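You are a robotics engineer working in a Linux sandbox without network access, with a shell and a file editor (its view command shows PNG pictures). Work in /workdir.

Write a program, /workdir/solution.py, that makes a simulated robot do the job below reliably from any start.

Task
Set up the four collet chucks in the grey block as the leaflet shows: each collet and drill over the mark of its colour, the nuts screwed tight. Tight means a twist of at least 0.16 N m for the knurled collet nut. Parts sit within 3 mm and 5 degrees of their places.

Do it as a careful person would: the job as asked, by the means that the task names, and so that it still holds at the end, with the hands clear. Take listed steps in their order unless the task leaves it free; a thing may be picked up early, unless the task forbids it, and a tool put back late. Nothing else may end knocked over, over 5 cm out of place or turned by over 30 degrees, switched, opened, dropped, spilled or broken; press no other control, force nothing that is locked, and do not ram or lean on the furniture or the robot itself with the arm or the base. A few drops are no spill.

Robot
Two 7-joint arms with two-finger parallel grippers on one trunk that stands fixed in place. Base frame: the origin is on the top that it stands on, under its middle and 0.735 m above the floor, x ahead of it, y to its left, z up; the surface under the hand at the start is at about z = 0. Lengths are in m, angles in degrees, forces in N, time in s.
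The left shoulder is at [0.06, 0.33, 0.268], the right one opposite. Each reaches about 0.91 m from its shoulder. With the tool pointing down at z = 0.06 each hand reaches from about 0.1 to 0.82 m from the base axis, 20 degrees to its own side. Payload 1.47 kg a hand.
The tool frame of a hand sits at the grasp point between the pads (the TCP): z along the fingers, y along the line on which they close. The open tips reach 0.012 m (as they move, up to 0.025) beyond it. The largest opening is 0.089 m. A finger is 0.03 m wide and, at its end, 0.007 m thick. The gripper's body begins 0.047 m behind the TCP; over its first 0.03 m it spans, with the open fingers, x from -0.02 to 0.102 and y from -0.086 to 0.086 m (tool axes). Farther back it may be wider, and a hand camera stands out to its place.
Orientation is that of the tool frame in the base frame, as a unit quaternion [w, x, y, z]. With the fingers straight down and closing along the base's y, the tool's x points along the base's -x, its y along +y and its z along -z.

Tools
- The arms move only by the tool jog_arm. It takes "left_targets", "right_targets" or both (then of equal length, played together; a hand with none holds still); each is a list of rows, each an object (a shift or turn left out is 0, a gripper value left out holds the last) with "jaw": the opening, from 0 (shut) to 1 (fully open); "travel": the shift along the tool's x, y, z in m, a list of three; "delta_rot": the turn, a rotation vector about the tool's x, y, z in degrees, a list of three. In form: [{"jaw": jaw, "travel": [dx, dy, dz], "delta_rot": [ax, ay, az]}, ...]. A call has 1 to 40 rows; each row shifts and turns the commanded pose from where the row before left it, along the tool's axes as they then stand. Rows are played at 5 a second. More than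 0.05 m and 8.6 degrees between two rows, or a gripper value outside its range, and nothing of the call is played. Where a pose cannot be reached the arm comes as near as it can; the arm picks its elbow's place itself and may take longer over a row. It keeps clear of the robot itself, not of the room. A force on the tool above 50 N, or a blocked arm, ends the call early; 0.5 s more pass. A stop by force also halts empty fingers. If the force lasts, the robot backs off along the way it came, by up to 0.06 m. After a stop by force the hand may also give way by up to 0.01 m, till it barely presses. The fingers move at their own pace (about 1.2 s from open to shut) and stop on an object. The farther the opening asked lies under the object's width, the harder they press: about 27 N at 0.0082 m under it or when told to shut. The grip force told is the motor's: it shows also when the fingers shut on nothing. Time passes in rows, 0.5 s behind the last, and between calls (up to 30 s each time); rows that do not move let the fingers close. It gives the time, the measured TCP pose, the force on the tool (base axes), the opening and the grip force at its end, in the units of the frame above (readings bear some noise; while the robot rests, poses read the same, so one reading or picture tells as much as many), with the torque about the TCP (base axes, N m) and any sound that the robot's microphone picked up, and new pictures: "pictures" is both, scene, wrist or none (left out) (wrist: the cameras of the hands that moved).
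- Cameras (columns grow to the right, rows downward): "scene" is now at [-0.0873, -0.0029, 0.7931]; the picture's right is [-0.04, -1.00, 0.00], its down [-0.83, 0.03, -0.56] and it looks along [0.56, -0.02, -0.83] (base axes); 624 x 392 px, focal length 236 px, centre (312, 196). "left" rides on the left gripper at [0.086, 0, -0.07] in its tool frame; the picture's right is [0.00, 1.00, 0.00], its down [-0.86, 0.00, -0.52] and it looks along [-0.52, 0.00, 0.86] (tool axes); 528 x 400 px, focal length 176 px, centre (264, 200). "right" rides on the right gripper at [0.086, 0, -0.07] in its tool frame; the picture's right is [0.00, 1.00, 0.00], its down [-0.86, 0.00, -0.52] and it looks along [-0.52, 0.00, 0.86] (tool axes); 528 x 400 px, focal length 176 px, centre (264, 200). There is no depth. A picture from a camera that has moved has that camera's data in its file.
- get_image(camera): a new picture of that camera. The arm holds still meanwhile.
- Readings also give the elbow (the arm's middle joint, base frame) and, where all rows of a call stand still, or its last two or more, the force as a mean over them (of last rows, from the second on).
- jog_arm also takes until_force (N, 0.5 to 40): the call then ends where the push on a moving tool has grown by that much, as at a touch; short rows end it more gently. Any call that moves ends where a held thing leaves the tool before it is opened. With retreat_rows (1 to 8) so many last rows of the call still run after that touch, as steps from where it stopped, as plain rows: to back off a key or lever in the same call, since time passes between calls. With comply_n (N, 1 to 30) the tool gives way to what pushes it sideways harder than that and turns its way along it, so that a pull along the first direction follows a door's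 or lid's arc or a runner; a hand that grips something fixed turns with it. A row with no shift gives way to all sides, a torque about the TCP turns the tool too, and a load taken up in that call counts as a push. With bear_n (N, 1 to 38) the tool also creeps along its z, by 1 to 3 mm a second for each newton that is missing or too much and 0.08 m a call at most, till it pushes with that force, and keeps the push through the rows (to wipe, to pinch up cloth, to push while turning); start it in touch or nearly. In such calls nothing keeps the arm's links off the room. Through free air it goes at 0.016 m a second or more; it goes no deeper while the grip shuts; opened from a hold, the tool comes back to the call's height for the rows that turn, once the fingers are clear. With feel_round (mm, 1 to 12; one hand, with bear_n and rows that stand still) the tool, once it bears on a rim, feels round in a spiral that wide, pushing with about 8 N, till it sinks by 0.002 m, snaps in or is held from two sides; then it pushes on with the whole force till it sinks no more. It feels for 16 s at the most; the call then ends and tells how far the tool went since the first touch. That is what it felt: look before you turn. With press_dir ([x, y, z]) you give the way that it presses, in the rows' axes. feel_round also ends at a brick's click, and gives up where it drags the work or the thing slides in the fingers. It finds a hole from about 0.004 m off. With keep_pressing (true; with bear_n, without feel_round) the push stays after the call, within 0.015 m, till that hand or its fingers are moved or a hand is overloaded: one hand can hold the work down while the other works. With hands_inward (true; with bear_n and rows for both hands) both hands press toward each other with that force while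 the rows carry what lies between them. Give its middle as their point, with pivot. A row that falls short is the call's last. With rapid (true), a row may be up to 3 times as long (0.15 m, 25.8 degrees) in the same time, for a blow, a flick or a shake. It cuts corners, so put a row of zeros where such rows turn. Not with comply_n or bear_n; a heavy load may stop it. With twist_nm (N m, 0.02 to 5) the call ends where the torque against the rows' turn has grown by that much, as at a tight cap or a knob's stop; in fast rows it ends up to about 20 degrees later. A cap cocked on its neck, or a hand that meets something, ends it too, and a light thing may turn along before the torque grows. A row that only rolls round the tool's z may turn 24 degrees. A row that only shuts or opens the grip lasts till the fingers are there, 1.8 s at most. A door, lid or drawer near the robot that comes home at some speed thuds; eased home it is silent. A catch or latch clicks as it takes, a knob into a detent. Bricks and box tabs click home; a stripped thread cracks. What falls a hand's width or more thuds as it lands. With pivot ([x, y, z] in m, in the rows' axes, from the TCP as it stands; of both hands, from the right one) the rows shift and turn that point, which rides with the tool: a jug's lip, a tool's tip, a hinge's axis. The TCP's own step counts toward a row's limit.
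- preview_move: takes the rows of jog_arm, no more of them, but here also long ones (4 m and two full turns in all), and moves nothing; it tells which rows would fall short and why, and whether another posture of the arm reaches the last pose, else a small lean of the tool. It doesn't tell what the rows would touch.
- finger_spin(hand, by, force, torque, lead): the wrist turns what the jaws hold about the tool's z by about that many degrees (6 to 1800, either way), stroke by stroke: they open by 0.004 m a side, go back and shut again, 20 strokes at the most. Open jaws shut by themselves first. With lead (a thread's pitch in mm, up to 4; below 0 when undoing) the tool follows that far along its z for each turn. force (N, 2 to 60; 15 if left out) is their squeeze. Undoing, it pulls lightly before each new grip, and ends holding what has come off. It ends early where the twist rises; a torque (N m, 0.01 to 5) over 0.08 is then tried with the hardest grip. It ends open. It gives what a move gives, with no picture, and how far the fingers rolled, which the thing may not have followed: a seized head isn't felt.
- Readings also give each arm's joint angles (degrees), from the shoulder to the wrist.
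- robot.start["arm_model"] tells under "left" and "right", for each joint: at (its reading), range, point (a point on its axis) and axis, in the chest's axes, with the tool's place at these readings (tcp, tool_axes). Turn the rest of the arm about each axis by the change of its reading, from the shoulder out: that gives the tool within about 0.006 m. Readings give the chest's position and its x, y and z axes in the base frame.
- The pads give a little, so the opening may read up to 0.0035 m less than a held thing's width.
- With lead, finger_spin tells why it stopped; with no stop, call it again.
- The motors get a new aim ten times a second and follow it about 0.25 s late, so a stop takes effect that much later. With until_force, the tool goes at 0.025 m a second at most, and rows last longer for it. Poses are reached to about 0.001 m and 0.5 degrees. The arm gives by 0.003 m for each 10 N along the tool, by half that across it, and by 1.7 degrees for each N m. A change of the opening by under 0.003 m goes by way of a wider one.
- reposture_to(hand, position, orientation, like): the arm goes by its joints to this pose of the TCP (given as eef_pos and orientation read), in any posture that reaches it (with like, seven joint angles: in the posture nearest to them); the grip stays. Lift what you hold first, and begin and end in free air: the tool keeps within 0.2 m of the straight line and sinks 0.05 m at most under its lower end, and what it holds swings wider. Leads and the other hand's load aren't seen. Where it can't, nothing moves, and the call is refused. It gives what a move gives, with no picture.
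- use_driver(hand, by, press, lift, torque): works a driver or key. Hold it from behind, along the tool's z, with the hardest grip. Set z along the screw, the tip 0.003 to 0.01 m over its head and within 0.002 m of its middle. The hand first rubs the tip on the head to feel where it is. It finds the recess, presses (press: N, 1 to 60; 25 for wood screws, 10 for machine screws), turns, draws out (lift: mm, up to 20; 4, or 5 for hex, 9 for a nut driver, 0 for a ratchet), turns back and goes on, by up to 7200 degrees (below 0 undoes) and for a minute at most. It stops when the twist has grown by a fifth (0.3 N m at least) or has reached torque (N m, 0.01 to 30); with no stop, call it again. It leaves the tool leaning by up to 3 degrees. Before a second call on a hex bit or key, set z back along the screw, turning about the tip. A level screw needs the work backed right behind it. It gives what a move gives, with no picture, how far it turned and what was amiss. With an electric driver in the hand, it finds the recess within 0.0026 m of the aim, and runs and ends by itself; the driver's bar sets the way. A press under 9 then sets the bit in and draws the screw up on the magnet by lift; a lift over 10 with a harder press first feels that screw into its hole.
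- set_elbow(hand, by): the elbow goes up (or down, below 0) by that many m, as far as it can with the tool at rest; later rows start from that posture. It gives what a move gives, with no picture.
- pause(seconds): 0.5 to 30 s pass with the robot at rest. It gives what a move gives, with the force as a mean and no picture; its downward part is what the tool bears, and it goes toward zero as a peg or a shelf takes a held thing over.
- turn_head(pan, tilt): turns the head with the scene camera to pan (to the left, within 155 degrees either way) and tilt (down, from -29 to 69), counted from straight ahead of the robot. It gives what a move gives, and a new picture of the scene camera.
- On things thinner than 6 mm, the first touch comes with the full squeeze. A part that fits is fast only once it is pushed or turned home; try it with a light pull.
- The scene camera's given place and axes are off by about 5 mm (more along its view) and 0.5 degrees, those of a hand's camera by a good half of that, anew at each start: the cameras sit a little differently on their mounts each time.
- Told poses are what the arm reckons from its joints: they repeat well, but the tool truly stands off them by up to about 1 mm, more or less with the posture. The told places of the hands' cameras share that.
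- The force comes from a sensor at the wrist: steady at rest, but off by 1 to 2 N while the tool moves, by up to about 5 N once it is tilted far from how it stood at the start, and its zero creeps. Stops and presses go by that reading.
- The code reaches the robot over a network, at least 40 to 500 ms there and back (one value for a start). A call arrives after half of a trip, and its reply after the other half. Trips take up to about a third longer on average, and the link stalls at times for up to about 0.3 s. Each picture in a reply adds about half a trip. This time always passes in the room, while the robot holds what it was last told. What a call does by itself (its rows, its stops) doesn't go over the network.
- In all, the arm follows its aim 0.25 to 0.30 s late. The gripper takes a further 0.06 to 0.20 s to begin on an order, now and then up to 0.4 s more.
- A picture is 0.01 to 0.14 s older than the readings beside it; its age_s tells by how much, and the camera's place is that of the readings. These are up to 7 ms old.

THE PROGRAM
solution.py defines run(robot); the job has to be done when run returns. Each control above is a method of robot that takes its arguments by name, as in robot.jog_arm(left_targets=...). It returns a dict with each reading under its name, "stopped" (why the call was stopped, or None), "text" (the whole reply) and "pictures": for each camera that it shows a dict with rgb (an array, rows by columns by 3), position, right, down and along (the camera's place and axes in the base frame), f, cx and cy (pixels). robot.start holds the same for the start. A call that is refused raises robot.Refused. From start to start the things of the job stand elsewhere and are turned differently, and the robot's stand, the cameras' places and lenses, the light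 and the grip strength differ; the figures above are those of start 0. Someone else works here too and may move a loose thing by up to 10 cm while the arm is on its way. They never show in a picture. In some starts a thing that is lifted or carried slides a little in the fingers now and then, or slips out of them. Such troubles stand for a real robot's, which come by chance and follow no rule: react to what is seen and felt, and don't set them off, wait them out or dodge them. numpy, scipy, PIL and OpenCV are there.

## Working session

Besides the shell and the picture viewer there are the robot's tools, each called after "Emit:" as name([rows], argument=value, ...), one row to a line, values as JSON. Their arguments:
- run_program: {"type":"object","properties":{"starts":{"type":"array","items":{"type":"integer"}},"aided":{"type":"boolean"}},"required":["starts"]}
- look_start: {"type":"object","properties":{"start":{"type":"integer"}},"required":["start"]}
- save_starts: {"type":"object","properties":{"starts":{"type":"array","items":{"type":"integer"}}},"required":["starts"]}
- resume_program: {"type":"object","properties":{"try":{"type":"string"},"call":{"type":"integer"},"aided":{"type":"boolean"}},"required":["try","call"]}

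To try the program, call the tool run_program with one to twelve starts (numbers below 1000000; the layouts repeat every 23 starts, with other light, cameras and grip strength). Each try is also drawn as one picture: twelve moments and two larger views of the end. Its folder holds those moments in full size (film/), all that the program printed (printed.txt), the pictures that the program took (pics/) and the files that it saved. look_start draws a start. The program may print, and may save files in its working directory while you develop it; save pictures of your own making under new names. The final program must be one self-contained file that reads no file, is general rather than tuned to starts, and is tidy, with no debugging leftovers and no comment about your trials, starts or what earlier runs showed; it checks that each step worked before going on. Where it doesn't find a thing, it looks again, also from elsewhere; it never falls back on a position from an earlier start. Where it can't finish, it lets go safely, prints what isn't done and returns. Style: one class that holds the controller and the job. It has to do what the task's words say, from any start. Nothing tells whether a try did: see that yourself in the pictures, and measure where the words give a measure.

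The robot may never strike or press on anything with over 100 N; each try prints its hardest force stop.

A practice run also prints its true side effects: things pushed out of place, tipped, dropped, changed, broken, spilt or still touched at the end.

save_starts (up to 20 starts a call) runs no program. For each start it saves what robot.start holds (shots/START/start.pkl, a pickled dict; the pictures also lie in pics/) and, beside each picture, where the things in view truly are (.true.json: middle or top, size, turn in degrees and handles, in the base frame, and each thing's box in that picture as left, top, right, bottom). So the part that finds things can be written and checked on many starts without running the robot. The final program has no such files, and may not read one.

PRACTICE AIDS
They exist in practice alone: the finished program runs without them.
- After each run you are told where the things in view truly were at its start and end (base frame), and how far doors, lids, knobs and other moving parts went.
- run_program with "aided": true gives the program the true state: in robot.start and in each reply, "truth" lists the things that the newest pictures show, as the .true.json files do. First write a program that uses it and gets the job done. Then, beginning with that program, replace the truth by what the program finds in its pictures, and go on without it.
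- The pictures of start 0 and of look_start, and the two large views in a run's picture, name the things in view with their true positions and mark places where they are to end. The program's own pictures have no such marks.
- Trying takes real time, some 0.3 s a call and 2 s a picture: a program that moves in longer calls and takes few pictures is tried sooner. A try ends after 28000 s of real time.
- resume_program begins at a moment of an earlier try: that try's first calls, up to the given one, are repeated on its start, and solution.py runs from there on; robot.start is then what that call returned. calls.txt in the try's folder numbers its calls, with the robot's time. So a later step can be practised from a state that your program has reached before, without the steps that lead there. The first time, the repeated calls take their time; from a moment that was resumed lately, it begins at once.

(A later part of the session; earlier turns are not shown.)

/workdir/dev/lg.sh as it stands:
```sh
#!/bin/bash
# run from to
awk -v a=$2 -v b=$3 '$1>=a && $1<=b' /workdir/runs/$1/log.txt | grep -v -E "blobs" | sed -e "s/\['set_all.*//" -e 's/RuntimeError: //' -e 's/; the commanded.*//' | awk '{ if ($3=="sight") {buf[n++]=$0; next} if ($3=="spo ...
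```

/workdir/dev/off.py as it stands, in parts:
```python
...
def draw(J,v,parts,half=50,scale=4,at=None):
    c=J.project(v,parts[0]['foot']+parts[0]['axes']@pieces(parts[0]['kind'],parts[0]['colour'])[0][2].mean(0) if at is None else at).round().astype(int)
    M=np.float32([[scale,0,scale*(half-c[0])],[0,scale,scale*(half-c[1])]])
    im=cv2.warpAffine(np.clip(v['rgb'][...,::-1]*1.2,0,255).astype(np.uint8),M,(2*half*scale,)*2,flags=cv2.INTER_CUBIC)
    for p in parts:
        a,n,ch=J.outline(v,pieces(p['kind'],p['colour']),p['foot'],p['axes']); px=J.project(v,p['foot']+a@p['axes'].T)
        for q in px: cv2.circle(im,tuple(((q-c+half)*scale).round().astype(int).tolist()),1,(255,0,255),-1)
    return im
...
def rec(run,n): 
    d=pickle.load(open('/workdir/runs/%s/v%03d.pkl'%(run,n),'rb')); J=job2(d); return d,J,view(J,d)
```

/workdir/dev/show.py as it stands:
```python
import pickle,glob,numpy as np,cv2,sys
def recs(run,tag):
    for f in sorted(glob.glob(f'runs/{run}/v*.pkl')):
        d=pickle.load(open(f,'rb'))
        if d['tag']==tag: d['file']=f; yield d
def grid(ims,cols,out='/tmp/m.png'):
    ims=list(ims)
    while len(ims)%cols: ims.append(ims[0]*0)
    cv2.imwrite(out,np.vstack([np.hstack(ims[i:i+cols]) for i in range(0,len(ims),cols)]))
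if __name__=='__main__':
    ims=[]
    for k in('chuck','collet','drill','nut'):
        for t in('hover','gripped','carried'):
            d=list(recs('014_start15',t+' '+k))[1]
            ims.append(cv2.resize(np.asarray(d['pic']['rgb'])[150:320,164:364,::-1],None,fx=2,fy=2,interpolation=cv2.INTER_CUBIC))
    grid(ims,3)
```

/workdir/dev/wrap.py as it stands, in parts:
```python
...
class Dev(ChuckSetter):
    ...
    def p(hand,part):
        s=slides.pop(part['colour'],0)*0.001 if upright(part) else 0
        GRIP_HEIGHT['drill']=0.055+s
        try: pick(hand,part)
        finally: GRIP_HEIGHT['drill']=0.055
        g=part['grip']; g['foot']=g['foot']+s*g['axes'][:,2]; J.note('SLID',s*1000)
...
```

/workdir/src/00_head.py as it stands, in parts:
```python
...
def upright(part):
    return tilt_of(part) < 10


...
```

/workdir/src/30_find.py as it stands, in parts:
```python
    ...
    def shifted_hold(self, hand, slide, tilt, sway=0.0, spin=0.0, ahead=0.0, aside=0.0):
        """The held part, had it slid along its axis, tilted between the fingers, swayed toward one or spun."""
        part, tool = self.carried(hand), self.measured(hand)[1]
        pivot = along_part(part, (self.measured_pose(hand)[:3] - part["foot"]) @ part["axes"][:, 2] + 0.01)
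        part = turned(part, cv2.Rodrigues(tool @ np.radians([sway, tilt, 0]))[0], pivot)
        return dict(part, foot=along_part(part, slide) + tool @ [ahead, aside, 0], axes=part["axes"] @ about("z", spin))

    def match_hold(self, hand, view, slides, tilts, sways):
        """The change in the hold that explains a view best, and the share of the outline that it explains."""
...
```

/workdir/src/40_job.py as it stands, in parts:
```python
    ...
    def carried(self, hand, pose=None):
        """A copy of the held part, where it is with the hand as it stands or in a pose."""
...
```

Emit:
run_program(starts=[16,17,18,20,22,4,6,8], aided=true)

```text
start 16: the program ran to its end; ended at 1087 s after 604 calls; force stops 0; side effects: none; picture: runs/049_start16/film.png
truly, at the start (base frame, m): collet chuck middle [0.504, -0.277, 0.048], turned 141.0 degrees; six millimetre collet middle [0.572, 0.28, 0.018], turned 70.0 degrees; six millimetre drill middle [0.345, 0.331, 0.05], turned 62.0 degrees; collet chuck middle [0.532, -0.197, 0.048], turned 91.0 degrees; eight millimetre collet middle [0.446, 0.343, 0.018], turned 115.0 degrees; eight millimetre drill middle [0.381, 0.398, 0.053], turned 62.0 degrees; collet chuck middle [0.428, -0.25, 0.048], turned 171.0 degrees; ten millimetre collet middle [0.506, 0.422, 0.018], turned 88.0 degrees; ten millimetre drill middle [0.327, 0.297, 0.056], turned 62.0 degrees; collet chuck middle [0.456, -0.171, 0.048], turned 36.0 degrees; twelve millimetre collet middle [0.455, 0.222, 0.018], turned 88.0 degrees; twelve millimetre drill middle [0.363, 0.364, 0.059], turned 62.0 degrees; knurled collet nut middle [0.57, -0.077, 0.012], turned 2.0 degrees; knurled collet nut middle [0.479, -0.059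, 0.012], turned -20.0 degrees; knurled collet nut middle [0.521, 0.061, 0.012], turned -6.0 degrees; knurled collet nut middle [0.53, 0.153, 0.012], turned -30.0 degrees
truly, at the end (base frame, m): collet chuck middle [0.41, -0.072, 0.049], turned 91.0 degrees; six millimetre collet middle [0.41, -0.072, 0.088], turned 77.0 degrees; six millimetre drill middle [0.409, -0.072, 0.115], turned 42.0 degrees; collet chuck middle [0.41, 0.078, 0.049], turned 91.0 degrees; eight millimetre collet middle [0.409, 0.002, 0.088], turned 126.0 degrees; eight millimetre drill middle [0.409, 0.002, 0.118], turned 6.0 degrees; collet chuck middle [0.41, 0.002, 0.049], turned 90.0 degrees; ten millimetre collet middle [0.41, 0.077, 0.088], turned 101.0 degrees; ten millimetre drill middle [0.409, 0.077, 0.121], turned 72.0 degrees; collet chuck middle [0.41, 0.153, 0.049], turned 90.0 degrees; twelve millimetre collet middle [0.41, 0.152, 0.088], turned 45.0 degrees; twelve millimetre drill middle [0.41, 0.153, 0.124], turned -15.0 degrees; knurled collet nut middle [0.41, -0.072, 0.098], turned 70.0 degrees; knurled collet nut middle [0.41, 0.002, 0.098], turned -29.0 degrees; knurled collet nut middle [0.41, 0.078, 0.098], turned 4.0 degrees; knurled collet nut middle [0.41, 0.153, 0.098], turned -106.0 degrees
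[] []

start 17: the program ran to its end; ended at 1482 s after 676 calls; force stops 0; side effects: chuck on the floor; picture: runs/049_start17/film.png
truly, at the start (base frame, m): collet chuck middle [0.486, -0.302, 0.048], turned -173.0 degrees; six millimetre collet middle [0.467, 0.169, 0.018], turned 76.0 degrees; six millimetre drill middle [0.345, 0.278, 0.05], turned 68.0 degrees; collet chuck middle [0.447, -0.228, 0.048], turned 137.0 degrees; eight millimetre collet middle [0.559, 0.277, 0.018], turned 71.0 degrees; eight millimetre drill middle [0.373, 0.349, 0.053], turned 68.0 degrees; collet chuck middle [0.415, -0.339, 0.048], turned -143.0 degrees; ten millimetre collet middle [0.509, 0.373, 0.018], turned 130.0 degrees; ten millimetre drill middle [0.331, 0.243, 0.056], turned 68.0 degrees; collet chuck middle [0.376, -0.264, 0.048], turned 82.0 degrees; twelve millimetre collet middle [0.482, 0.232, 0.018], turned 93.0 degrees; twelve millimetre drill middle [0.359, 0.314, 0.059], turned 68.0 degrees; knurled collet nut middle [0.535, -0.112, 0.012], turned 9.0 degrees; knurled collet nut middle [0.528, -0.035, 0.012], turned 25.0 degrees; knurled collet nut middle [0.469, 0.108, 0.012], turned 3.0 degrees; knurled collet nut middle [0.547, 0.167, 0.012], turned 14.0 degrees
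truly, at the end (base frame, m): collet chuck middle [0.41, 0.153, 0.049], turned -90.0 degrees; six millimetre collet middle [0.41, -0.072, 0.088], turned 74.0 degrees; six millimetre drill middle [0.41, -0.072, 0.115], turned 39.0 degrees; eight millimetre collet middle [0.559, 0.277, 0.018], turned 71.0 degrees; eight millimetre drill middle [0.371, 0.351, 0.053], turned 64.0 degrees; collet chuck middle [0.41, 0.078, 0.049], turned -90.0 degrees; ten millimetre collet middle [0.41, 0.078, 0.088], turned 135.0 degrees; ten millimetre drill middle [0.409, 0.078, 0.121], turned 76.0 degrees; collet chuck middle [0.41, -0.072, 0.049], turned -91.0 degrees; twelve millimetre collet middle [0.41, 0.153, 0.088], turned 106.0 degrees; twelve millimetre drill middle [0.41, 0.153, 0.124], turned 45.0 degrees; knurled collet nut middle [0.535, -0.111, 0.012], turned 9.0 degrees; knurled collet nut middle [0.41, -0.072, 0.098], turned 95.0 degrees; knurled collet nut middle [0.41, 0.078, 0.098], turned 4.0 degrees; knurled collet nut middle [0.41, 0.153, 0.098], turned 24.0 degrees; chuck board middle [0.431, -0.283, 0.017], turned 117.0 degrees
[] [('chuck', 'yellow'), ('collet', 'yellow'), ('drill', 'yellow'), ('nut', 'yellow')]

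start 18: the program ran to its end; ended at 879 s after 482 calls; force stops 0; side effects: none; picture: runs/049_start18/film.png
truly, at the start (base frame, m): collet chuck middle [0.487, -0.284, 0.048], turned -174.0 degrees; six millimetre collet middle [0.563, 0.202, 0.018], turned 65.0 degrees; six millimetre drill middle [0.325, 0.317, 0.05], turned 95.0 degrees; collet chuck middle [0.45, -0.208, 0.048], turned 136.0 degrees; eight millimetre collet middle [0.489, 0.416, 0.018], turned 102.0 degrees; eight millimetre drill middle [0.319, 0.393, 0.053], turned 95.0 degrees; collet chuck middle [0.414, -0.319, 0.048], turned -144.0 degrees; ten millimetre collet middle [0.442, 0.428, 0.018], turned 77.0 degrees; ten millimetre drill middle [0.328, 0.279, 0.056], turned 95.0 degrees; collet chuck middle [0.378, -0.243, 0.048], turned 81.0 degrees; twelve millimetre collet middle [0.437, 0.252, 0.018], turned 92.0 degrees; twelve millimetre drill middle [0.322, 0.355, 0.059], turned 95.0 degrees; knurled collet nut middle [0.555, -0.089, 0.012], turned -27.0 degrees; knurled collet nut middle [0.474, -0.049, 0.012], turned 38.0 degrees; knurled collet nut middle [0.514, 0.027, 0.012], turned 19.0 degrees; knurled collet nut middle [0.496, 0.144, 0.012], turned 15.0 degrees
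truly, at the end (base frame, m): collet chuck middle [0.41, 0.002, 0.049], turned -90.0 degrees; six millimetre collet middle [0.41, -0.072, 0.088], turned 75.0 degrees; six millimetre drill middle [0.409, -0.072, 0.115], turned 142.0 degrees; collet chuck middle [0.41, 0.153, 0.049], turned 90.0 degrees; eight millimetre collet middle [0.41, 0.003, 0.088], turned 107.0 degrees; eight millimetre drill middle [0.41, 0.003, 0.118], turned 143.0 degrees; collet chuck middle [0.41, -0.072, 0.049], turned 89.0 degrees; ten millimetre collet middle [0.41, 0.078, 0.088], turned 85.0 degrees; ten millimetre drill middle [0.41, 0.078, 0.121], turned 105.0 degrees; collet chuck middle [0.41, 0.078, 0.049], turned 91.0 degrees; twelve millimetre collet middle [0.409, 0.153, 0.088], turned 106.0 degrees; twelve millimetre drill middle [0.409, 0.153, 0.124], turned 105.0 degrees; knurled collet nut middle [0.41, -0.072, 0.098], turned 35.0 degrees; knurled collet nut middle [0.41, 0.002, 0.098], turned 28.0 degrees; knurled collet nut middle [0.41, 0.078, 0.098], turned -45.0 degrees; knurled collet nut middle [0.41, 0.153, 0.098], turned 24.0 degrees
[] []

start 20: the program ran to its end; ended at 1585 s after 817 calls; force stops 0; side effects: knurled nut on the floor; picture: runs/049_start20/film.png
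truly, at the start (base frame, m): collet chuck middle [0.463, -0.345, 0.048], turned 140.0 degrees; six millimetre collet middle [0.57, 0.313, 0.018], turned 73.0 degrees; six millimetre drill middle [0.299, 0.337, 0.05], turned 98.0 degrees; collet chuck middle [0.492, -0.266, 0.048], turned 90.0 degrees; eight millimetre collet middle [0.394, 0.289, 0.018], turned 73.0 degrees; eight millimetre drill middle [0.289, 0.412, 0.053], turned 98.0 degrees; collet chuck middle [0.388, -0.317, 0.048], turned 170.0 degrees; ten millimetre collet middle [0.462, 0.432, 0.018], turned 107.0 degrees; ten millimetre drill middle [0.304, 0.299, 0.056], turned 98.0 degrees; collet chuck middle [0.417, -0.239, 0.048], turned 35.0 degrees; twelve millimetre collet middle [0.533, 0.182, 0.018], turned 123.0 degrees; twelve millimetre drill middle [0.294, 0.374, 0.059], turned 98.0 degrees; knurled collet nut middle [0.519, -0.125, 0.012], turned -7.0 degrees; knurled collet nut middle [0.542, -0.034, 0.012], turned -18.0 degrees; knurled collet nut middle [0.542, 0.044, 0.012], turned 8.0 degrees; knurled collet nut middle [0.47, 0.211, 0.012], turned 8.0 degrees
truly, at the end (base frame, m): collet chuck middle [0.41, -0.072, 0.049], turned 90.0 degrees; six millimetre collet middle [0.41, -0.072, 0.088], turned 81.0 degrees; six millimetre drill middle [0.41, -0.072, 0.115], turned 159.0 degrees; collet chuck middle [0.41, 0.078, 0.049], turned 90.0 degrees; eight millimetre collet middle [0.409, 0.002, 0.088], turned 33.0 degrees; eight millimetre drill middle [0.409, 0.002, 0.118], turned 58.0 degrees; collet chuck middle [0.41, 0.002, 0.049], turned 90.0 degrees; ten millimetre drill middle [0.41, 0.078, 0.121], turned 107.0 degrees; collet chuck middle [0.41, 0.153, 0.049],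 turned 90.0 degrees; twelve millimetre drill middle [0.41, 0.153, 0.124], turned -42.0 degrees; knurled collet nut middle [0.41, 0.002, 0.098], turned 52.0 degrees; knurled collet nut middle [0.41, 0.078, 0.098], turned -61.0 degrees; knurled collet nut middle [0.41, 0.153, 0.098], turned 14.0 degrees; chuck board middle [0.44, -0.292, 0.017], turned 70.0 degrees; drill block middle [0.296, 0.356, 0.016], turned 98.0 degrees; leaflet middle [0.202, -0.042, 0.133], turned 89.0 degrees
[] [('nut', 'red')]

start 22: the program ran to its end; ended at 1160 s after 595 calls; force stops 0; side effects: none; picture: runs/049_start22/film.png
truly, at the start (base frame, m): collet chuck middle [0.427, -0.332, 0.048], turned 171.0 degrees; six millimetre collet middle [0.566, 0.3, 0.018], turned 89.0 degrees; six millimetre drill middle [0.328, 0.343, 0.05], turned 114.0 degrees; collet chuck middle [0.411, -0.25, 0.048], turned 121.0 degrees; eight millimetre collet middle [0.412, 0.413, 0.018], turned 83.0 degrees; eight millimetre drill middle [0.297, 0.412, 0.053], turned 114.0 degrees; collet chuck middle [0.348, -0.347, 0.048], turned -159.0 degrees; ten millimetre collet middle [0.479, 0.417, 0.018], turned 123.0 degrees; ten millimetre drill middle [0.343, 0.308, 0.056], turned 114.0 degrees; collet chuck middle [0.333, -0.265, 0.048], turned 66.0 degrees; twelve millimetre collet middle [0.44, 0.287, 0.018], turned 111.0 degrees; twelve millimetre drill middle [0.312, 0.377, 0.059], turned 114.0 degrees; knurled collet nut middle [0.524, -0.103, 0.012], turned -37.0 degrees; knurled collet nut middle [0.498, -0.021, 0.012], turned -23.0 degrees; knurled collet nut middle [0.523, 0.075, 0.012], turned 0.0 degrees; knurled collet nut middle [0.494, 0.218, 0.012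], turned -15.0 degrees
truly, at the end (base frame, m): collet chuck middle [0.41, 0.003, 0.049], turned 91.0 degrees; six millimetre collet middle [0.41, -0.072, 0.088], turned 103.0 degrees; six millimetre drill middle [0.41, -0.072, 0.115], turned 105.0 degrees; collet chuck middle [0.41, 0.152, 0.049], turned 91.0 degrees; eight millimetre collet middle [0.409, 0.003, 0.088], turned 94.0 degrees; eight millimetre drill middle [0.409, 0.003, 0.118], turned 53.0 degrees; collet chuck middle [0.41, -0.073, 0.049], turned -91.0 degrees; ten millimetre collet middle [0.409, 0.078, 0.088], turned 136.0 degrees; ten millimetre drill middle [0.409, 0.078, 0.121], turned 124.0 degrees; collet chuck middle [0.41, 0.078, 0.049], turned 90.0 degrees; twelve millimetre collet middle [0.409, 0.152, 0.088], turned 122.0 degrees; twelve millimetre drill middle [0.409, 0.152, 0.124], turned 124.0 degrees; knurled collet nut middle [0.41, -0.073, 0.098], turned -45.0 degrees; knurled collet nut middle [0.41, 0.003, 0.098], turned 37.0 degrees; knurled collet nut middle [0.41, 0.078, 0.098], turned 24.0 degrees; knurled collet nut middle [0.41, 0.152, 0.098], turned -10.0 degrees
[] []

start 4: the program ran to its end; ended at 1320 s after 754 calls; force stops 0; side effects: none; picture: runs/049_start4/film.png
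truly, at the start (base frame, m): collet chuck middle [0.49, -0.284, 0.048], turned 160.0 degrees; six millimetre collet middle [0.563, 0.228, 0.018], turned 80.0 degrees; six millimetre drill middle [0.364, 0.339, 0.05], turned 112.0 degrees; collet chuck middle [0.49, -0.2, 0.048], turned 110.0 degrees; eight millimetre collet middle [0.459, 0.354, 0.018], turned 97.0 degrees; eight millimetre drill middle [0.336, 0.409, 0.053], turned 112.0 degrees; collet chuck middle [0.41, -0.285, 0.048], turned -170.0 degrees; ten millimetre collet middle [0.531, 0.392, 0.018], turned 114.0 degrees; ten millimetre drill middle [0.379, 0.303, 0.056], turned 112.0 degrees; collet chuck middle [0.41, -0.201, 0.048], turned 55.0 degrees; twelve millimetre collet middle [0.393, 0.227, 0.018], turned 106.0 degrees; twelve millimetre drill middle [0.35, 0.374, 0.059], turned 112.0 degrees; knurled collet nut middle [0.489, -0.101, 0.012], turned -19.0 degrees; knurled collet nut middle [0.511, -0.019, 0.012], turned 26.0 degrees; knurled collet nut middle [0.524, 0.057, 0.012], turned 0.0 degrees; knurled collet nut middle [0.466, 0.216, 0.012], turned -15.0 degrees
truly, at the end (base frame, m): collet chuck middle [0.41, -0.072, 0.049], turned -91.0 degrees; six millimetre collet middle [0.41, -0.072, 0.088], turned 91.0 degrees; six millimetre drill middle [0.409, -0.072, 0.115], turned 129.0 degrees; collet chuck middle [0.41, 0.153, 0.049], turned 89.0 degrees; eight millimetre collet middle [0.41, 0.003, 0.088], turned 105.0 degrees; eight millimetre drill middle [0.41, 0.003, 0.118], turned -156.0 degrees; collet chuck middle [0.41, 0.002, 0.049], turned -89.0 degrees; ten millimetre collet middle [0.409, 0.078, 0.088], turned 124.0 degrees; ten millimetre drill middle [0.409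, 0.078, 0.121], turned 122.0 degrees; collet chuck middle [0.41, 0.078, 0.049], turned 90.0 degrees; twelve millimetre collet middle [0.409, 0.153, 0.088], turned 164.0 degrees; twelve millimetre drill middle [0.409, 0.153, 0.124], turned 121.0 degrees; knurled collet nut middle [0.41, -0.072, 0.098], turned -29.0 degrees; knurled collet nut middle [0.41, 0.002, 0.098], turned 96.0 degrees; knurled collet nut middle [0.41, 0.078, 0.098], turned -177.0 degrees; knurled collet nut middle [0.41, 0.153, 0.098], turned -14.0 degrees
[] []

start 6: the program ran to its end; ended at 1058 s after 595 calls; force stops 0; side effects: none; picture: runs/049_start6/film.png
truly, at the start (base frame, m): collet chuck middle [0.402, -0.358, 0.048], turned 128.0 degrees; six millimetre collet middle [0.569, 0.262, 0.018], turned 114.0 degrees; collet chuck middle [0.446, -0.287, 0.048], turned 78.0 degrees; eight millimetre collet middle [0.488, 0.389, 0.018], turned 107.0 degrees; eight millimetre drill middle [0.297, 0.427, 0.053], turned 78.0 degrees; collet chuck middle [0.334, -0.316, 0.048], turned 158.0 degrees; ten millimetre collet middle [0.419, 0.44, 0.018], turned 119.0 degrees; ten millimetre drill middle [0.274, 0.315, 0.056], turned 78.0 degrees; collet chuck middle [0.378, -0.245, 0.048], turned 23.0 degrees; twelve millimetre collet middle [0.468, 0.336, 0.018], turned 108.0 degrees; twelve millimetre drill middle [0.29, 0.389, 0.059], turned 78.0 degrees; knurled collet nut middle [0.526, -0.114, 0.012], turned 18.0 degrees; knurled collet nut middle [0.505, -0.033, 0.012], turned 14.0 degrees; knurled collet nut middle [0.549, 0.092, 0.012], turned 10.0 degrees; knurled collet nut middle [0.427, 0.243, 0.012], turned -8.0 degrees; chuck board middle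 [0.39, -0.301, 0.017], turned 58.0 degrees
truly, at the end (base frame, m): collet chuck middle [0.41, -0.072, 0.049], turned 91.0 degrees; six millimetre collet middle [0.41, -0.073, 0.088], turned 123.0 degrees; six millimetre drill middle [0.409, -0.073, 0.115], turned 108.0 degrees; collet chuck middle [0.41, 0.077, 0.049], turned 89.0 degrees; eight millimetre collet middle [0.411, 0.002, 0.088], turned 119.0 degrees; eight millimetre drill middle [0.411, 0.002, 0.118], turned -60.0 degrees; collet chuck middle [0.41, 0.002, 0.049], turned 90.0 degrees; ten millimetre collet middle [0.41, 0.077, 0.088], turned 117.0 degrees; ten millimetre drill middle [0.41, 0.077, 0.121], turned -76.0 degrees; collet chuck middle [0.41, 0.153, 0.049], turned 90.0 degrees; twelve millimetre collet middle [0.41, 0.153, 0.088], turned -75.0 degrees; twelve millimetre drill middle [0.41, 0.153, 0.124], turned 93.0 degrees; knurled collet nut middle [0.41, -0.072, 0.098], turned 8.0 degrees; knurled collet nut middle [0.41, 0.002, 0.098], turned 74.0 degrees; knurled collet nut middle [0.41, 0.077, 0.098], turned -60.0 degrees; knurled collet nut middle [0.41, 0.153, 0.098], turned -38.0 degrees
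[] []

start 8: the program ran to its end; ended at 1108 s after 553 calls; force stops 0; side effects: none; picture: runs/049_start8/film.png
truly, at the start (base frame, m): collet chuck middle [0.542, -0.267, 0.048], turned 168.0 degrees; six millimetre collet middle [0.549, 0.306, 0.018], turned 67.0 degrees; collet chuck middle [0.53, -0.184, 0.048], turned 118.0 degrees; eight millimetre collet middle [0.419, 0.363, 0.018], turned 52.0 degrees; collet chuck middle [0.463, -0.279, 0.048], turned -162.0 degrees; ten millimetre collet middle [0.441, 0.413, 0.018], turned 108.0 degrees; ten millimetre drill middle [0.24, 0.306, 0.056], turned 71.0 degrees; collet chuck middle [0.451, -0.196, 0.048], turned 63.0 degrees; twelve millimetre collet middle [0.431, 0.294, 0.018], turned 64.0 degrees; knurled collet nut middle [0.542, -0.092, 0.012], turned -14.0 degrees; knurled collet nut middle [0.471, 0.007, 0.012], turned -26.0 degrees; knurled collet nut middle [0.544, 0.037, 0.012], turned -28.0 degrees; knurled collet nut middle [0.557, 0.116, 0.012], turned -10.0 degrees; chuck board middle [0.497, -0.232, 0.017], turned 98.0 degrees; leaflet middle [0.212, -0.036, 0.133], turned 87.0 degrees
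truly, at the end (base frame, m): collet chuck middle [0.41, 0.003, 0.049], turned 90.0 degrees; six millimetre collet middle [0.41, -0.073, 0.088], turned 75.0 degrees; six millimetre drill middle [0.41, -0.073, 0.115], turned 111.0 degrees; collet chuck middle [0.41, 0.153, 0.049], turned 90.0 degrees; eight millimetre collet middle [0.409, 0.003, 0.088], turned 47.0 degrees; eight millimetre drill middle [0.409, 0.003, 0.118], turned 47.0 degrees; collet chuck middle [0.41, -0.073, 0.049], turned -91.0 degrees; ten millimetre collet middle [0.41, 0.078, 0.088], turned -78.0 degrees; ten millimetre drill middle [0.41, 0.078, 0.121], turned 54.0 degrees; collet chuck middle [0.41, 0.078, 0.049], turned 90.0 degrees; twelve millimetre drill middle [0.41, 0.153, 0.124], turned 55.0 degrees; knurled collet nut middle [0.41, 0.003, 0.098], turned 46.0 degrees; knurled collet nut middle [0.41, -0.073, 0.098], turned -165.0 degrees; knurled collet nut middle [0.41, 0.078, 0.098], turned -98.0 degrees; knurled collet nut middle [0.41, 0.153, 0.098], turned -1.0 degrees; chuck board middle [0.496, -0.232, 0.017], turned 98.0 degrees
[] []
```

```bash
cd /workdir; for s in 16 17 18 20 22 4 6 8; do echo "--- $s: $(grep -c DROP runs/049_start$s/log.txt) drops;  $(grep TROUBLE runs/049_start$s/log.txt | grep -v 'left the tool' | sed -e 's/.*Error: //' -e 's/ \[.*//' | sort | uniq -c | tr '\n' ';' | tr -s ' ')"; done; for s in 17 20; do grep -E "DROP|heard|put down|TROUBLE" runs/049_start$s/log.txt | cut -c1-120; echo; done
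```

```text
--- 16: 5 drops;  
--- 17: 2 drops;   2 it does not sit in its seat; 1 there is no room to set it in; 5 there is no room to take it;
--- 18: 4 drops;  
--- 20: 4 drops;   1 it does not sit in its seat; 4 it was not found;
--- 22: 3 drops;  
--- 4: 6 drops;   2 it did not go into its seat; 1 there is no room to take it;
--- 6: 5 drops;   1 it is no longer where it was seen;
--- 8: 5 drops;   1 it does not sit in its seat; 1 it is no longer where it was seen;
  77  115.5 DROP chuck None [489.64, 29.04, 111.2] [([0.518, -0.02, 0.038], 41)]
  77  115.5 TROUBLE RuntimeError: stopped: the held thing left the tool; the commanded pose is now the measured one ['se
 110  189.7 TROUBLE RuntimeError: there is no room to set it in ['set_all', 'bring', 'bring', 'bring', 'set_in', 'insert
 110  189.7 put down [545.0, -19.0, 69.0, 133.0, -37.0]
 115  204.7    > jog_arm heard: thud, thud
 168  347.2 TROUBLE RuntimeError: it does not sit in its seat ['set_all', 'bring', 'bring', 'bring', 'set_in', 'check_se
 305  707.4 TROUBLE RuntimeError: it does not sit in its seat ['set_all', 'bring', 'bring', 'bring', 'set_in', 'check_se
 353  837.3 put down [545.0, -169.0, 16.0, 278.0, -0.0]
 395  945.7 TROUBLE RuntimeError: stopped in row 11 (right hand): the held thing left the tool; the commanded pose is no
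 447 1071.4 TROUBLE RuntimeError: there is no room to take it ['set_all', 'bring', 'bring', 'bring', 'make_room']
 457 1099.7 TROUBLE RuntimeError: there is no room to take it ['set_all', 'bring', 'bring', 'bring', 'make_room']
 595 1336.9 DROP nut None [469.51, 108.34, 49.11] []
 595 1336.9 TROUBLE RuntimeError: stopped: the held thing left the tool; the commanded pose is now the measured one ['se
 651 1449.0 TROUBLE RuntimeError: there is no room to take it ['set_all', 'bring', 'bring', 'bring', 'make_room']
 662 1463.2 TROUBLE RuntimeError: there is no room to take it ['set_all', 'bring', 'bring', 'bring', 'make_room']
 672 1473.9 TROUBLE RuntimeError: there is no room to take it ['set_all', 'bring', 'bring', 'bring', 'make_room']

 163  251.8 DROP collet yellow [491.0, 225.05, 58.1] [([0.441, 0.244, 0.012], 82)]
 163  251.8 TROUBLE RuntimeError: stopped: the held thing left the tool; the commanded pose is now the measured one ['se
 186  301.9 put down [446.0, 280.0, 6.0, 93.0, -2.0]
 313  521.4    > jog_arm heard: thud
 316  525.5 DROP drill blue [490.74, 249.11, 141.37] [([0.48, 0.236, 0.006], 90)]
 316  525.5 TROUBLE RuntimeError: stopped: the held thing left the tool; the commanded pose is now the measured one ['se
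 339  569.5 put down [471.0, 310.0, 3.0, 257.0, 0.0]
 389  652.1    > jog_arm heard: thud
 392  657.9 DROP nut None [410.59, 152.8, 205.56] []
 401  669.3 TROUBLE RuntimeError: it does not sit in its seat ['set_all', 'bring', 'bring', 'bring', 'set_in', 'check_se
 476  811.6    > jog_arm heard: thud
 477  814.9    > jog_arm heard: thud
 479  816.5 DROP nut None [450.39, -73.45, 188.56] [([-0.153, 0.768, -0.723], 180)]
 479  816.5 TROUBLE RuntimeError: stopped: the held thing left the tool; the commanded pose is now the measured one ['se
 561  986.2 TROUBLE RuntimeError: it was not found ['set_all', 'search']
 645 1177.0 TROUBLE RuntimeError: it was not found ['set_all', 'search']
 729 1359.7 TROUBLE RuntimeError: it was not found ['set_all', 'search']
 813 1556.8 TROUBLE RuntimeError: it was not found ['set_all', 'search']
```

```bash
cd /workdir && dev/lg.sh 049_start17 77 460 150 | grep -v -E "sight (nut|collet|drill)|wider|leaflet|spot" | awk '{ if ($3=="lowered"||$3=="held") {c++; if (c>6 && c%8>1) next} else c=0; print }' | head -120
```

```text
  77  115.5 DROP chuck None [489.64, 29.04, 111.2] [([0.518, -0.02, 0.038], 41)]
  77  115.5 TROUBLE stopped: the held thing left the tool
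  79  121.2 == recovered v025
  94  139.6 stock 27.25 {('nut', None): 1} [('chuck', None, [490.0, -19.0, 5.0], [0.65, -0.03, 0.76])]
  94  139.6 == bring chuck blue v029
 103  180.9 sight chuck None [1.0, -0.5, -1.2] 0.85 152.0 1.0 err [0.3, -0.1, -1.0] tilt 41 yaw 87.0
 106  184.6 sight chuck None [0.2, 0.1, -0.2] 0.91 207.0 1.0 err [0.6, -0.1, -1.2] tilt 41 yaw 87.0
 110  189.7 held chuck [-0.16, -0.09, 0.04, 0.03, 0.0, -0.28] 0.85
 110  189.7 picked chuck right [535.0, -21.0, 107.0, 358.0, 0.0] slant -37.08 32.0 [30.6, 21.3, 2.9, 98.5, -1.1, 60.2, -143.7]
 110  189.7 TROUBLE there is no room to set it in 
 110  189.7 put down [545.0, -19.0, 69.0, 133.0, -37.0]
 111  189.7    > jog_arm the right upper arm leant on something, up to 19 N
 115  204.7    > jog_arm heard: thud, thud
 115  206.2 == recovered v032
 125  217.2 stock 30.69 {('chuck', None): 1} []
 144  280.2 stock 34.96 {('chuck', None): 1} []
 144  280.2 == bring chuck blue v040
 152  321.9 sight chuck None [-0.3, 0.2, -0.0] 0.9 171.0 1.0 err [0.6, 0.3, -0.1] tilt 0 yaw 82.0
 154  324.6 sight chuck None [-0.2, 0.0, -0.0] 0.84 210.0 1.0 err [0.4, 0.3, -0.1] tilt 0 yaw 82.0
 156  327.8 picked chuck right [377.0, -264.0, 65.0, 190.0, 0.0] slant 0.11 30.7 [11.1, -20.0, 0.7, 154.7, 0.2, 45.2, 1.5]
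 159  335.2 held chuck [-17.72, 21.31, -0.05, 1.58, -4.54, 0.39] 0.64
 160  335.2    > jog_arm stopped in row 5 (right hand): the held thing left the tool
 163  340.8 in_seat chuck None [-0.0, 0.0, -1.3] 0.2 26.0 1.0 err [40.6, -64.5, 22.7] tilt 90 yaw 136.0
 166  344.5 in_seat chuck None [-0.0, 0.0, 2.3] 0.25 26.0 1.0 err [40.7, -65.1, 26.3] tilt 90 yaw 136.0
 168  347.2 in_seat chuck None [0.0, -0.0, -6.1] 0.35 33.0 1.0 err [40.9, -64.9, 17.9] tilt 90 yaw 136.0
 168  347.2 TROUBLE it does not sit in its seat 
 168  347.2 == recovered v046
 181  366.7 stock 57.81 {('chuck', None): 1} [('chuck', None, [337.0, 188.0, 22.0], [0.7, 0.72, 0.0])]
 200  426.4 stock 31.34 {('chuck', None): 1} [('chuck', None, [338.0, 188.0, 23.0], [0.69, 0.72, 0.0])]
 200  426.4 == bring chuck blue v054
 208  466.9 sight chuck None [-0.3, -0.5, 0.0] 0.82 155.0 1.0 err [0.3, 0.2, -0.1] tilt 0 yaw -173.0
 211  470.5 sight chuck None [0.2, -0.2, -0.0] 0.85 212.0 1.0 err [0.5, -0.0, -0.1] tilt 0 yaw -173.0
 213  473.7 picked chuck right [486.0, -302.0, 65.0, 150.0, 0.0] slant 0.02 31.4 [0.1, 0.1, 3.8, 134.4, -0.1, 45.7, 34.0]
 217  482.1 held chuck [-0.05, 0.32, -0.02, -1.25, 0.0, -0.13] 0.93
 219  489.1 lowered chuck blue [0.0, 0.0] 0 5.85 [-0.4, -0.3, -2.4]
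 221  491.6 == bring chuck green v057
 225  498.3 sight chuck None [-0.2, -0.4, 0.0] 0.84 160.0 1.0 err [0.5, 0.3, -0.0] tilt 0 yaw -143.0
 228  501.9 sight chuck None [0.0, -0.1, -0.1] 0.84 210.0 1.0 err [0.5, 0.2, -0.1] tilt 0 yaw -143.0
 230  505.1 picked chuck right [416.0, -339.0, 65.0, 160.0, 0.0] slant 0.07 31.7 [-1.1, -13.5, -0.3, 148.8, -0.1, 44.6, 18.8]
 234  513.5 held chuck [-0.46, 0.32, -0.01, -0.65, 0.0, -0.07] 0.89
 236  520.3 lowered chuck green [0.0, 0.0] 0 6.04 [-0.4, -0.5, -2.7]
 238  522.8 == bring chuck yellow v060
 247  546.8 drag [362.42, 217.43, 47.5, 30000.0, 0.0] 47.69 [-1.2, -1.4, 4.3]
 248  550.6 drag [398.72, 238.38, 47.5, 30000.0, 0.0] 47.69 [0.5, 0.0, -0.5]
 249  552.1 dragged True chuck [371.0, 222.0, 23.0] [[399.0, 238.0, 87.0, 30.0, 0.0], [460.0, -319.0, 230.0, 180.0, 0.0]]
 259  566.0 stock 52.51 {('chuck', None): 1} [('chuck', None, [356.0, 195.0, 24.0], [0.66, 0.75, -0.0])]
 278  626.6 stock 31.38 {('chuck', None): 1} [('chuck', None, [356.0, 195.0, 24.0], [0.66, 0.75, -0.0])]
 278  626.6 == bring chuck yellow v068
 284  667.9 sight chuck None [0.1, 0.5, -1.2] 0.57 95.0 1.0 err [-0.5, 0.1, -2.5] tilt 90 yaw 138.0
 287  671.9 sight chuck None [0.7, -1.4, -0.2] 0.63 131.0 1.0 err [-0.9, -0.4, -2.8] tilt 90 yaw 138.0
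 292  679.3 held chuck [9.93, -3.44, 0.0, 0.89, -0.0, -0.01] 0.23
 292  679.3 picked chuck left [400.0, 246.0, 74.0, 50.0, 0.0] slant -36.17 30.7 [17.4, -15.7, -3.6, 149.1, -1.0, 46.5, -115.2]
 295  689.8 held chuck [5.24, -1.55, -0.0, -0.27, 0.0, 0.0] 0.29
 297  697.1 lowered chuck yellow [0.0, 0.0] 0 3.35 [1.0, -0.3, -3.3]
 300  699.4 in_seat chuck None [-0.0, 0.0, 0.4] 0.32 41.0 1.0 err [4.6, 17.9, -21.6] tilt 90 yaw -32.0
 303  704.6 in_seat chuck None [0.0, -0.0, -3.4] 0.22 22.0 1.0 err [4.2, 18.0, -25.4] tilt 90 yaw -32.0
 305  707.4 in_seat chuck None [0.0, 0.0, 3.8] 0.2 21.0 1.0 err [4.3, 17.8, -18.2] tilt 90 yaw -32.0
 305  707.4 TROUBLE it does not sit in its seat 
 305  707.4 == recovered v075
 318  724.0 stock 56.98 {('chuck', None): 1} [('chuck', None, [382.0, -50.0, 70.0], [0.54, 0.84, 0.01])]
 337  784.9 stock 34.64 {('chuck', None): 1} [('chuck', None, [381.0, -50.0, 70.0], [0.53, 0.85, 0.02])]
 337  784.9 == bring chuck yellow v083
 345  827.1 sight chuck None [-0.1, -0.5, -0.8] 0.65 129.0 1.0 err [-0.7, 0.9, -1.4] tilt 90 yaw -32.0
 348  830.9 sight chuck None [0.6, 0.6, 1.3] 0.74 199.0 1.0 err [-0.2, 1.6, -0.5] tilt 90 yaw -32.0
 353  837.3 held chuck [-12.69, 5.68, 0.0, 0.44, 0.34, -0.19] 0.4
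 353  837.3 picked chuck right [421.0, 13.0, 113.0, 238.0, 0.0] slant 89.73 30.7 [31.4, 8.7, 12.6, 115.3, -2.2, 56.5, -12.5]
 353  837.3 put down [545.0, -169.0, 16.0, 278.0, -0.0]
 369  862.6 stock 17.31 {('chuck', None): 1} [('chuck', None, [551.0, -236.0, 19.0], [-0.14, 0.99, 0.02])]
 383  897.8 stock 27.2 {('chuck', None): 1} [('chuck', None, [550.0, -229.0, 17.0], [-0.13, 0.99, 0.04])]
 383  897.8 == bring chuck yellow v094
 389  935.5 sight chuck None [-1.2, 3.5, 0.1] 0.5 82.0 1.0 err [-0.7, 5.8, -5.0] tilt 69 yaw -49.0
 392  939.5 sight chuck None [11.5, 0.1, 0.3] 0.44 98.0 1.0 err [4.2, 4.4, -4.8] tilt 69 yaw -49.0
 395  943.0    > jog_arm stopped in row 11 (right hand): the held thing left the tool
 395  945.7 TROUBLE stopped in row 11 (right hand): the held thing left the tool
 397  948.6 == recovered v096
 408  962.6 stock 30.3 {('chuck', None): 1} []
 422 1010.3 stock 25.26 {('chuck', None): 1} []
 422 1010.3 == bring chuck red v104
 427 1041.4 sight chuck None [-0.0, -0.2, 0.1] 0.95 194.0 1.0 err [0.2, 0.4, -0.3] tilt 0 yaw -80.0
 429 1044.1 sight chuck None [-0.0, -0.2, 0.0] 0.88 240.0 1.0 err [0.2, 0.3, -0.3] tilt 0 yaw -80.0
 431 1047.3 picked chuck right [536.0, -170.0, 60.0, 200.0, 0.0] slant -0.1 31.4 [18.3, 13.4, 0.3, 118.2, 0.0, 48.4, -1.4]
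 433 1050.4 held chuck [0.06, 0.05, -0.01, -0.91, 0.0, -0.08] 0.92
 435 1057.2 lowered chuck red [0.0, 0.0] 0 5.61 [-0.4, -0.8, -2.4]
 447 1071.4 stock 18.25 {} [('chuck', None, [143.0, -252.0, 20.0], [-0.45, -0.89, -0.0])]
 447 1071.4 == bring chuck yellow v111
 447 1071.4 dragged False chuck [121.0, -295.0, 20.0] [[460.0, 401.0, 230.0, 180.0, 0.0], [460.0, -196.0, 170.0, 180.0, 0.0]]
 447 1071.4 TROUBLE there is no room to take it 
 448 1091.3 == recovered v111
 457 1099.7 stock 0.01 {} [('chuck', None, [143.0, -252.0, 20.0], [-0.45, -0.89, -0.0])]
 457 1099.7 == bring chuck yellow v115
 457 1099.7 dragged False chuck [121.0, -295.0, 20.0] [[460.0, 401.0, 230.0, 180.0, 0.0], [350.0, -93.0, 170.0, 180.0, 0.0]]
 457 1099.7 TROUBLE there is no room to take it 
 458 1102.2 == recovered v115
 458 1102.2 == bring collet green v115
```

```bash
cd /workdir && awk '$1>=110 && $1<=115' runs/049_start17/log.txt | cut -c1-200; sed -n 109,116p runs/049_start17/calls.txt; grep -l "leant" runs/04*/log.txt runs/03*/log.txt; python3 -c "
exec(open('dev/off.py').read())
ims=[]
for n in (69,70,71,72,85,86,95,96):
    d,J,v=rec('049_start17',n); h=d['hand']
    P=[J.carried(h)] if J.held[h] else [p for p in J.parts if not p['station'] and p['kind']=='chuck' and not upright(p)]
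    print(n,d['call'],d['tag'],J.pose[h]*[1000,1000,1000,1,1],[(p['foot']*1000,p['axes'][:,2]) for p in P])
    ims.append(draw(J,v,P,half=110,scale=2) [::1,::1])
grid([cv2.resize(i,(330,330)) for i in ims],4)
"
```

```text
 110  189.7 held chuck [-0.16, -0.09, 0.04, 0.03, 0.0, -0.28] 0.85
 110  189.7 picked chuck right [535.0, -21.0, 107.0, 358.0, 0.0] slant -37.08 32.0 [30.6, 21.3, 2.9, 98.5, -1.1, 60.2, -143.7]
 110  189.7 TROUBLE RuntimeError: there is no room to set it in ['set_all', 'bring', 'bring', 'bring', 'set_in', 'insert', 'line_up', 'seating_yaw']
 110  189.7 put down [545.0, -19.0, 69.0, 133.0, -37.0]
 111  189.7    > jog_arm the right upper arm leant on something, up to 19 N
 115  204.7    > jog_arm heard: thud, thud
 115  206.2 == recovered v032
109 189.7 s jog_arm
110 189.9 s get_image
111 197.2 s jog_arm
112 202.2 s jog_arm
113 203.6 s jog_arm
114 204.7 s jog_arm
115 206.2 s jog_arm
116 209.0 s reposture_to
runs/042_start19/log.txt
runs/049_start17/log.txt
runs/049_start18/log.txt
runs/049_start6/log.txt
69 284 come_round [400.29 245.71  78.23  49.02  54.  ] [(array([355.81, 194.51,  23.81]), array([ 0.66,  0.75, -0.  ]))]
70 287 come_round [401.04 245.62  23.8   48.3   54.  ] [(array([355.92, 194.98,  22.61]), array([ 0.67,  0.75, -0.  ]))]
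71 292 pick [400.02 245.72 113.8   50.23   0.  ] [(array([374.88, 216.02,  58.01]), array([0.38, 0.46, 0.81]))]
72 295 line_up [411.15   4.96 137.74 243.23 -36.17] [(array([410.22,   3.62,  69.01]), array([-0., -0.,  1.]))]
85 348 come_round [420.91  12.15  62.98 237.68   0.  ] [(array([381.3 , -50.48,  68.83]), array([0.53, 0.84, 0.02]))]
86 353 pick [421.28  12.93 152.98 237.94   0.  ] [(array([381.38, -49.69, 160.27]), array([0.54, 0.84, 0.  ]))]
95 389 come_round [ 541.38 -162.     73.54   97.55   51.  ] [(array([ 550.31, -229.34,   17.21]), array([-0.13,  0.99,  0.04]))]
96 392 come_round [ 539.97 -158.5    19.87   97.72   51.  ] [(array([ 549.1 , -225.81,   17.28]), array([-0.13,  0.99,  0.04]))]
```

View /tmp/m.png

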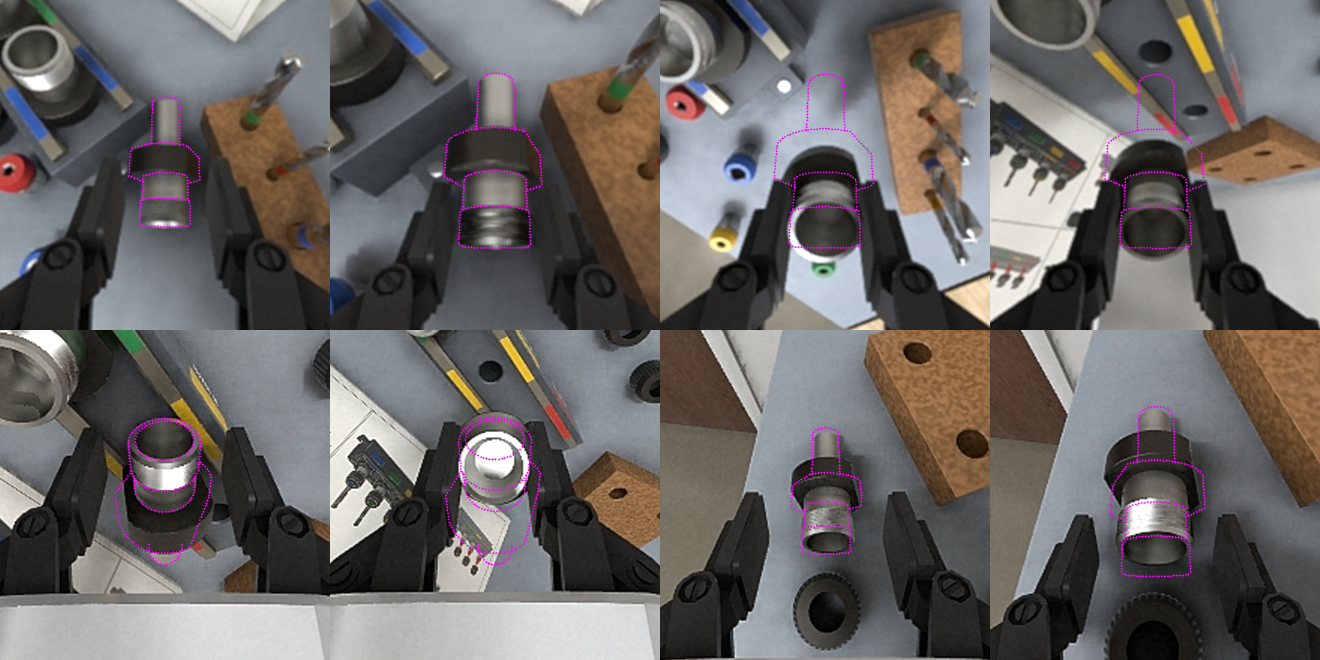

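```bash
cd /workdir && for r in 042_start19 049_start18 049_start6; do grep -B2 -A2 "leant" runs/$r/log.txt | cut -c1-170; echo; done; grep -c leant runs/0[0-4]*/log.txt 2>/dev/null | grep -v ":0"; python3 -c "
exec(open('dev/off.py').read())
ims=[]
for n in (71,72,86):
    d,J,v=rec('049_start17',n); h=d['hand']; J.note=lambda *a:None
    slides=np.arange(-0.055, 0.0101, 0.0005)
    for sl,rng in ((slides[::2],range(-60,61,3)),(slides[::2],range(-90,91,3)),(slides[slides>-0.0101][::2],range(-90,91,3))):
        c,s=J.match_hold(h,v,sl,rng,(-1,0,1)); print(n,rng,c*[1000,1,1,1,1000,1000],s)
        ims.append(draw(J,v,[J.shifted_hold(h,*c)],half=90,scale=2))
grid([cv2.resize(i,(300,300)) for i in ims],3)
"
```

```text
 678 1542.9 held chuck [-3.62, 20.86, 0.0, 0.1, 1.43, -0.04] 0.5
 678 1542.9 lowered chuck green [0.0, 0.0] 0 12.75 [0.5, 1.8, -1.6]
 680 1544.9    > jog_arm the right upper arm leant on something, up to 33 N
 680 1544.9    NEAR LEAFLET right 1.16
 681 1547.8    NEAR LEAFLET right -0.6

 446  809.3 picked nut right [501.0, -93.0, 13.0, 105.0, -36.0] slant 143.9 42.2 [12.8, 21.4, 1.4, 120.7, 48.8, 50.6, 52.9]
 446  809.3 put down [546.0, -80.0, 19.0, 287.0, 54.0]
 448  817.0    > jog_arm the right upper arm leant on something, up to 4 N
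 449  819.1    > jog_arm the right upper arm leant on something, up to 11 N
 450  825.5    > jog_arm the right upper arm leant on something, up to 10 N
 451  826.8    > jog_arm the right upper arm leant on something, up to 10 N
 461  841.3 sight nut None [-2.5, -1.0, -0.4] 0.99 47.0 1.0 err [1.1, -0.1, -0.4] tilt 90 yaw 18.0
 461  841.3 stock 0.12 {} [('nut', None, [547.0, -90.0, 21.0], [-0.31, 0.95, 0.0])]

 398  695.4 sight drill yellow [4.8, 0.5, -0.9] 0.6 85.0 0.5 err [0.6, -0.4, -0.9] tilt 90 yaw 4.0
 401  699.8 picked drill left [519.0, 279.0, 12.0, 274.0, 51.0] slant -38.56 7.9 [15.9, 34.2, 13.7, 106.0, -48.6, 81.8, 149.7]
 402  699.8    > jog_arm the left upper arm leant on something, up to 8 N
 404  708.3 held drill [-1.85, 0.0, -0.02, 0.0, 0.0, 0.0] 0.75
 406  716.8 lowered drill yellow [0.0, 0.0] 0 68.76 [0.6, -0.5, 0.7]

runs/021_start128/log.txt:1
runs/022_start17/log.txt:29
runs/042_start19/log.txt:1
runs/049_start17/log.txt:1
runs/049_start18/log.txt:4
runs/049_start6/log.txt:1
71 range(-60, 61, 3) [ -2.3  -45.37   0.01   0.1    0.3   -0.07] 0.5189873417721519
71 range(-90, 91, 3) [ -2.3  -45.37   0.01   0.1    0.3   -0.07] 0.5189873417721519
71 range(-90, 91, 3) [ -2.3  -45.37   0.01   0.1    0.3   -0.07] 0.5189873417721519
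72 range(-60, 61, 3) [ -3.26 -33.52   1.    -0.96  -2.25  -0.2 ] 0.4682080924855491
72 range(-90, 91, 3) [ -3.26 -33.52   1.    -0.96  -2.25  -0.2 ] 0.4682080924855491
72 range(-90, 91, 3) [ -3.26 -33.52   1.    -0.96  -2.25  -0.2 ] 0.4682080924855491
86 range(-60, 61, 3) [-23.34  26.21   1.01  -0.44  -1.34  -0.09] 0.48226950354609927
86 range(-90, 91, 3) [-23.34  26.21   1.01  -0.44  -1.34  -0.09] 0.48226950354609927
86 range(-90, 91, 3) [-10.4    0.4    1.     0.32  -0.    -0.04] 0.37267080745341613
```

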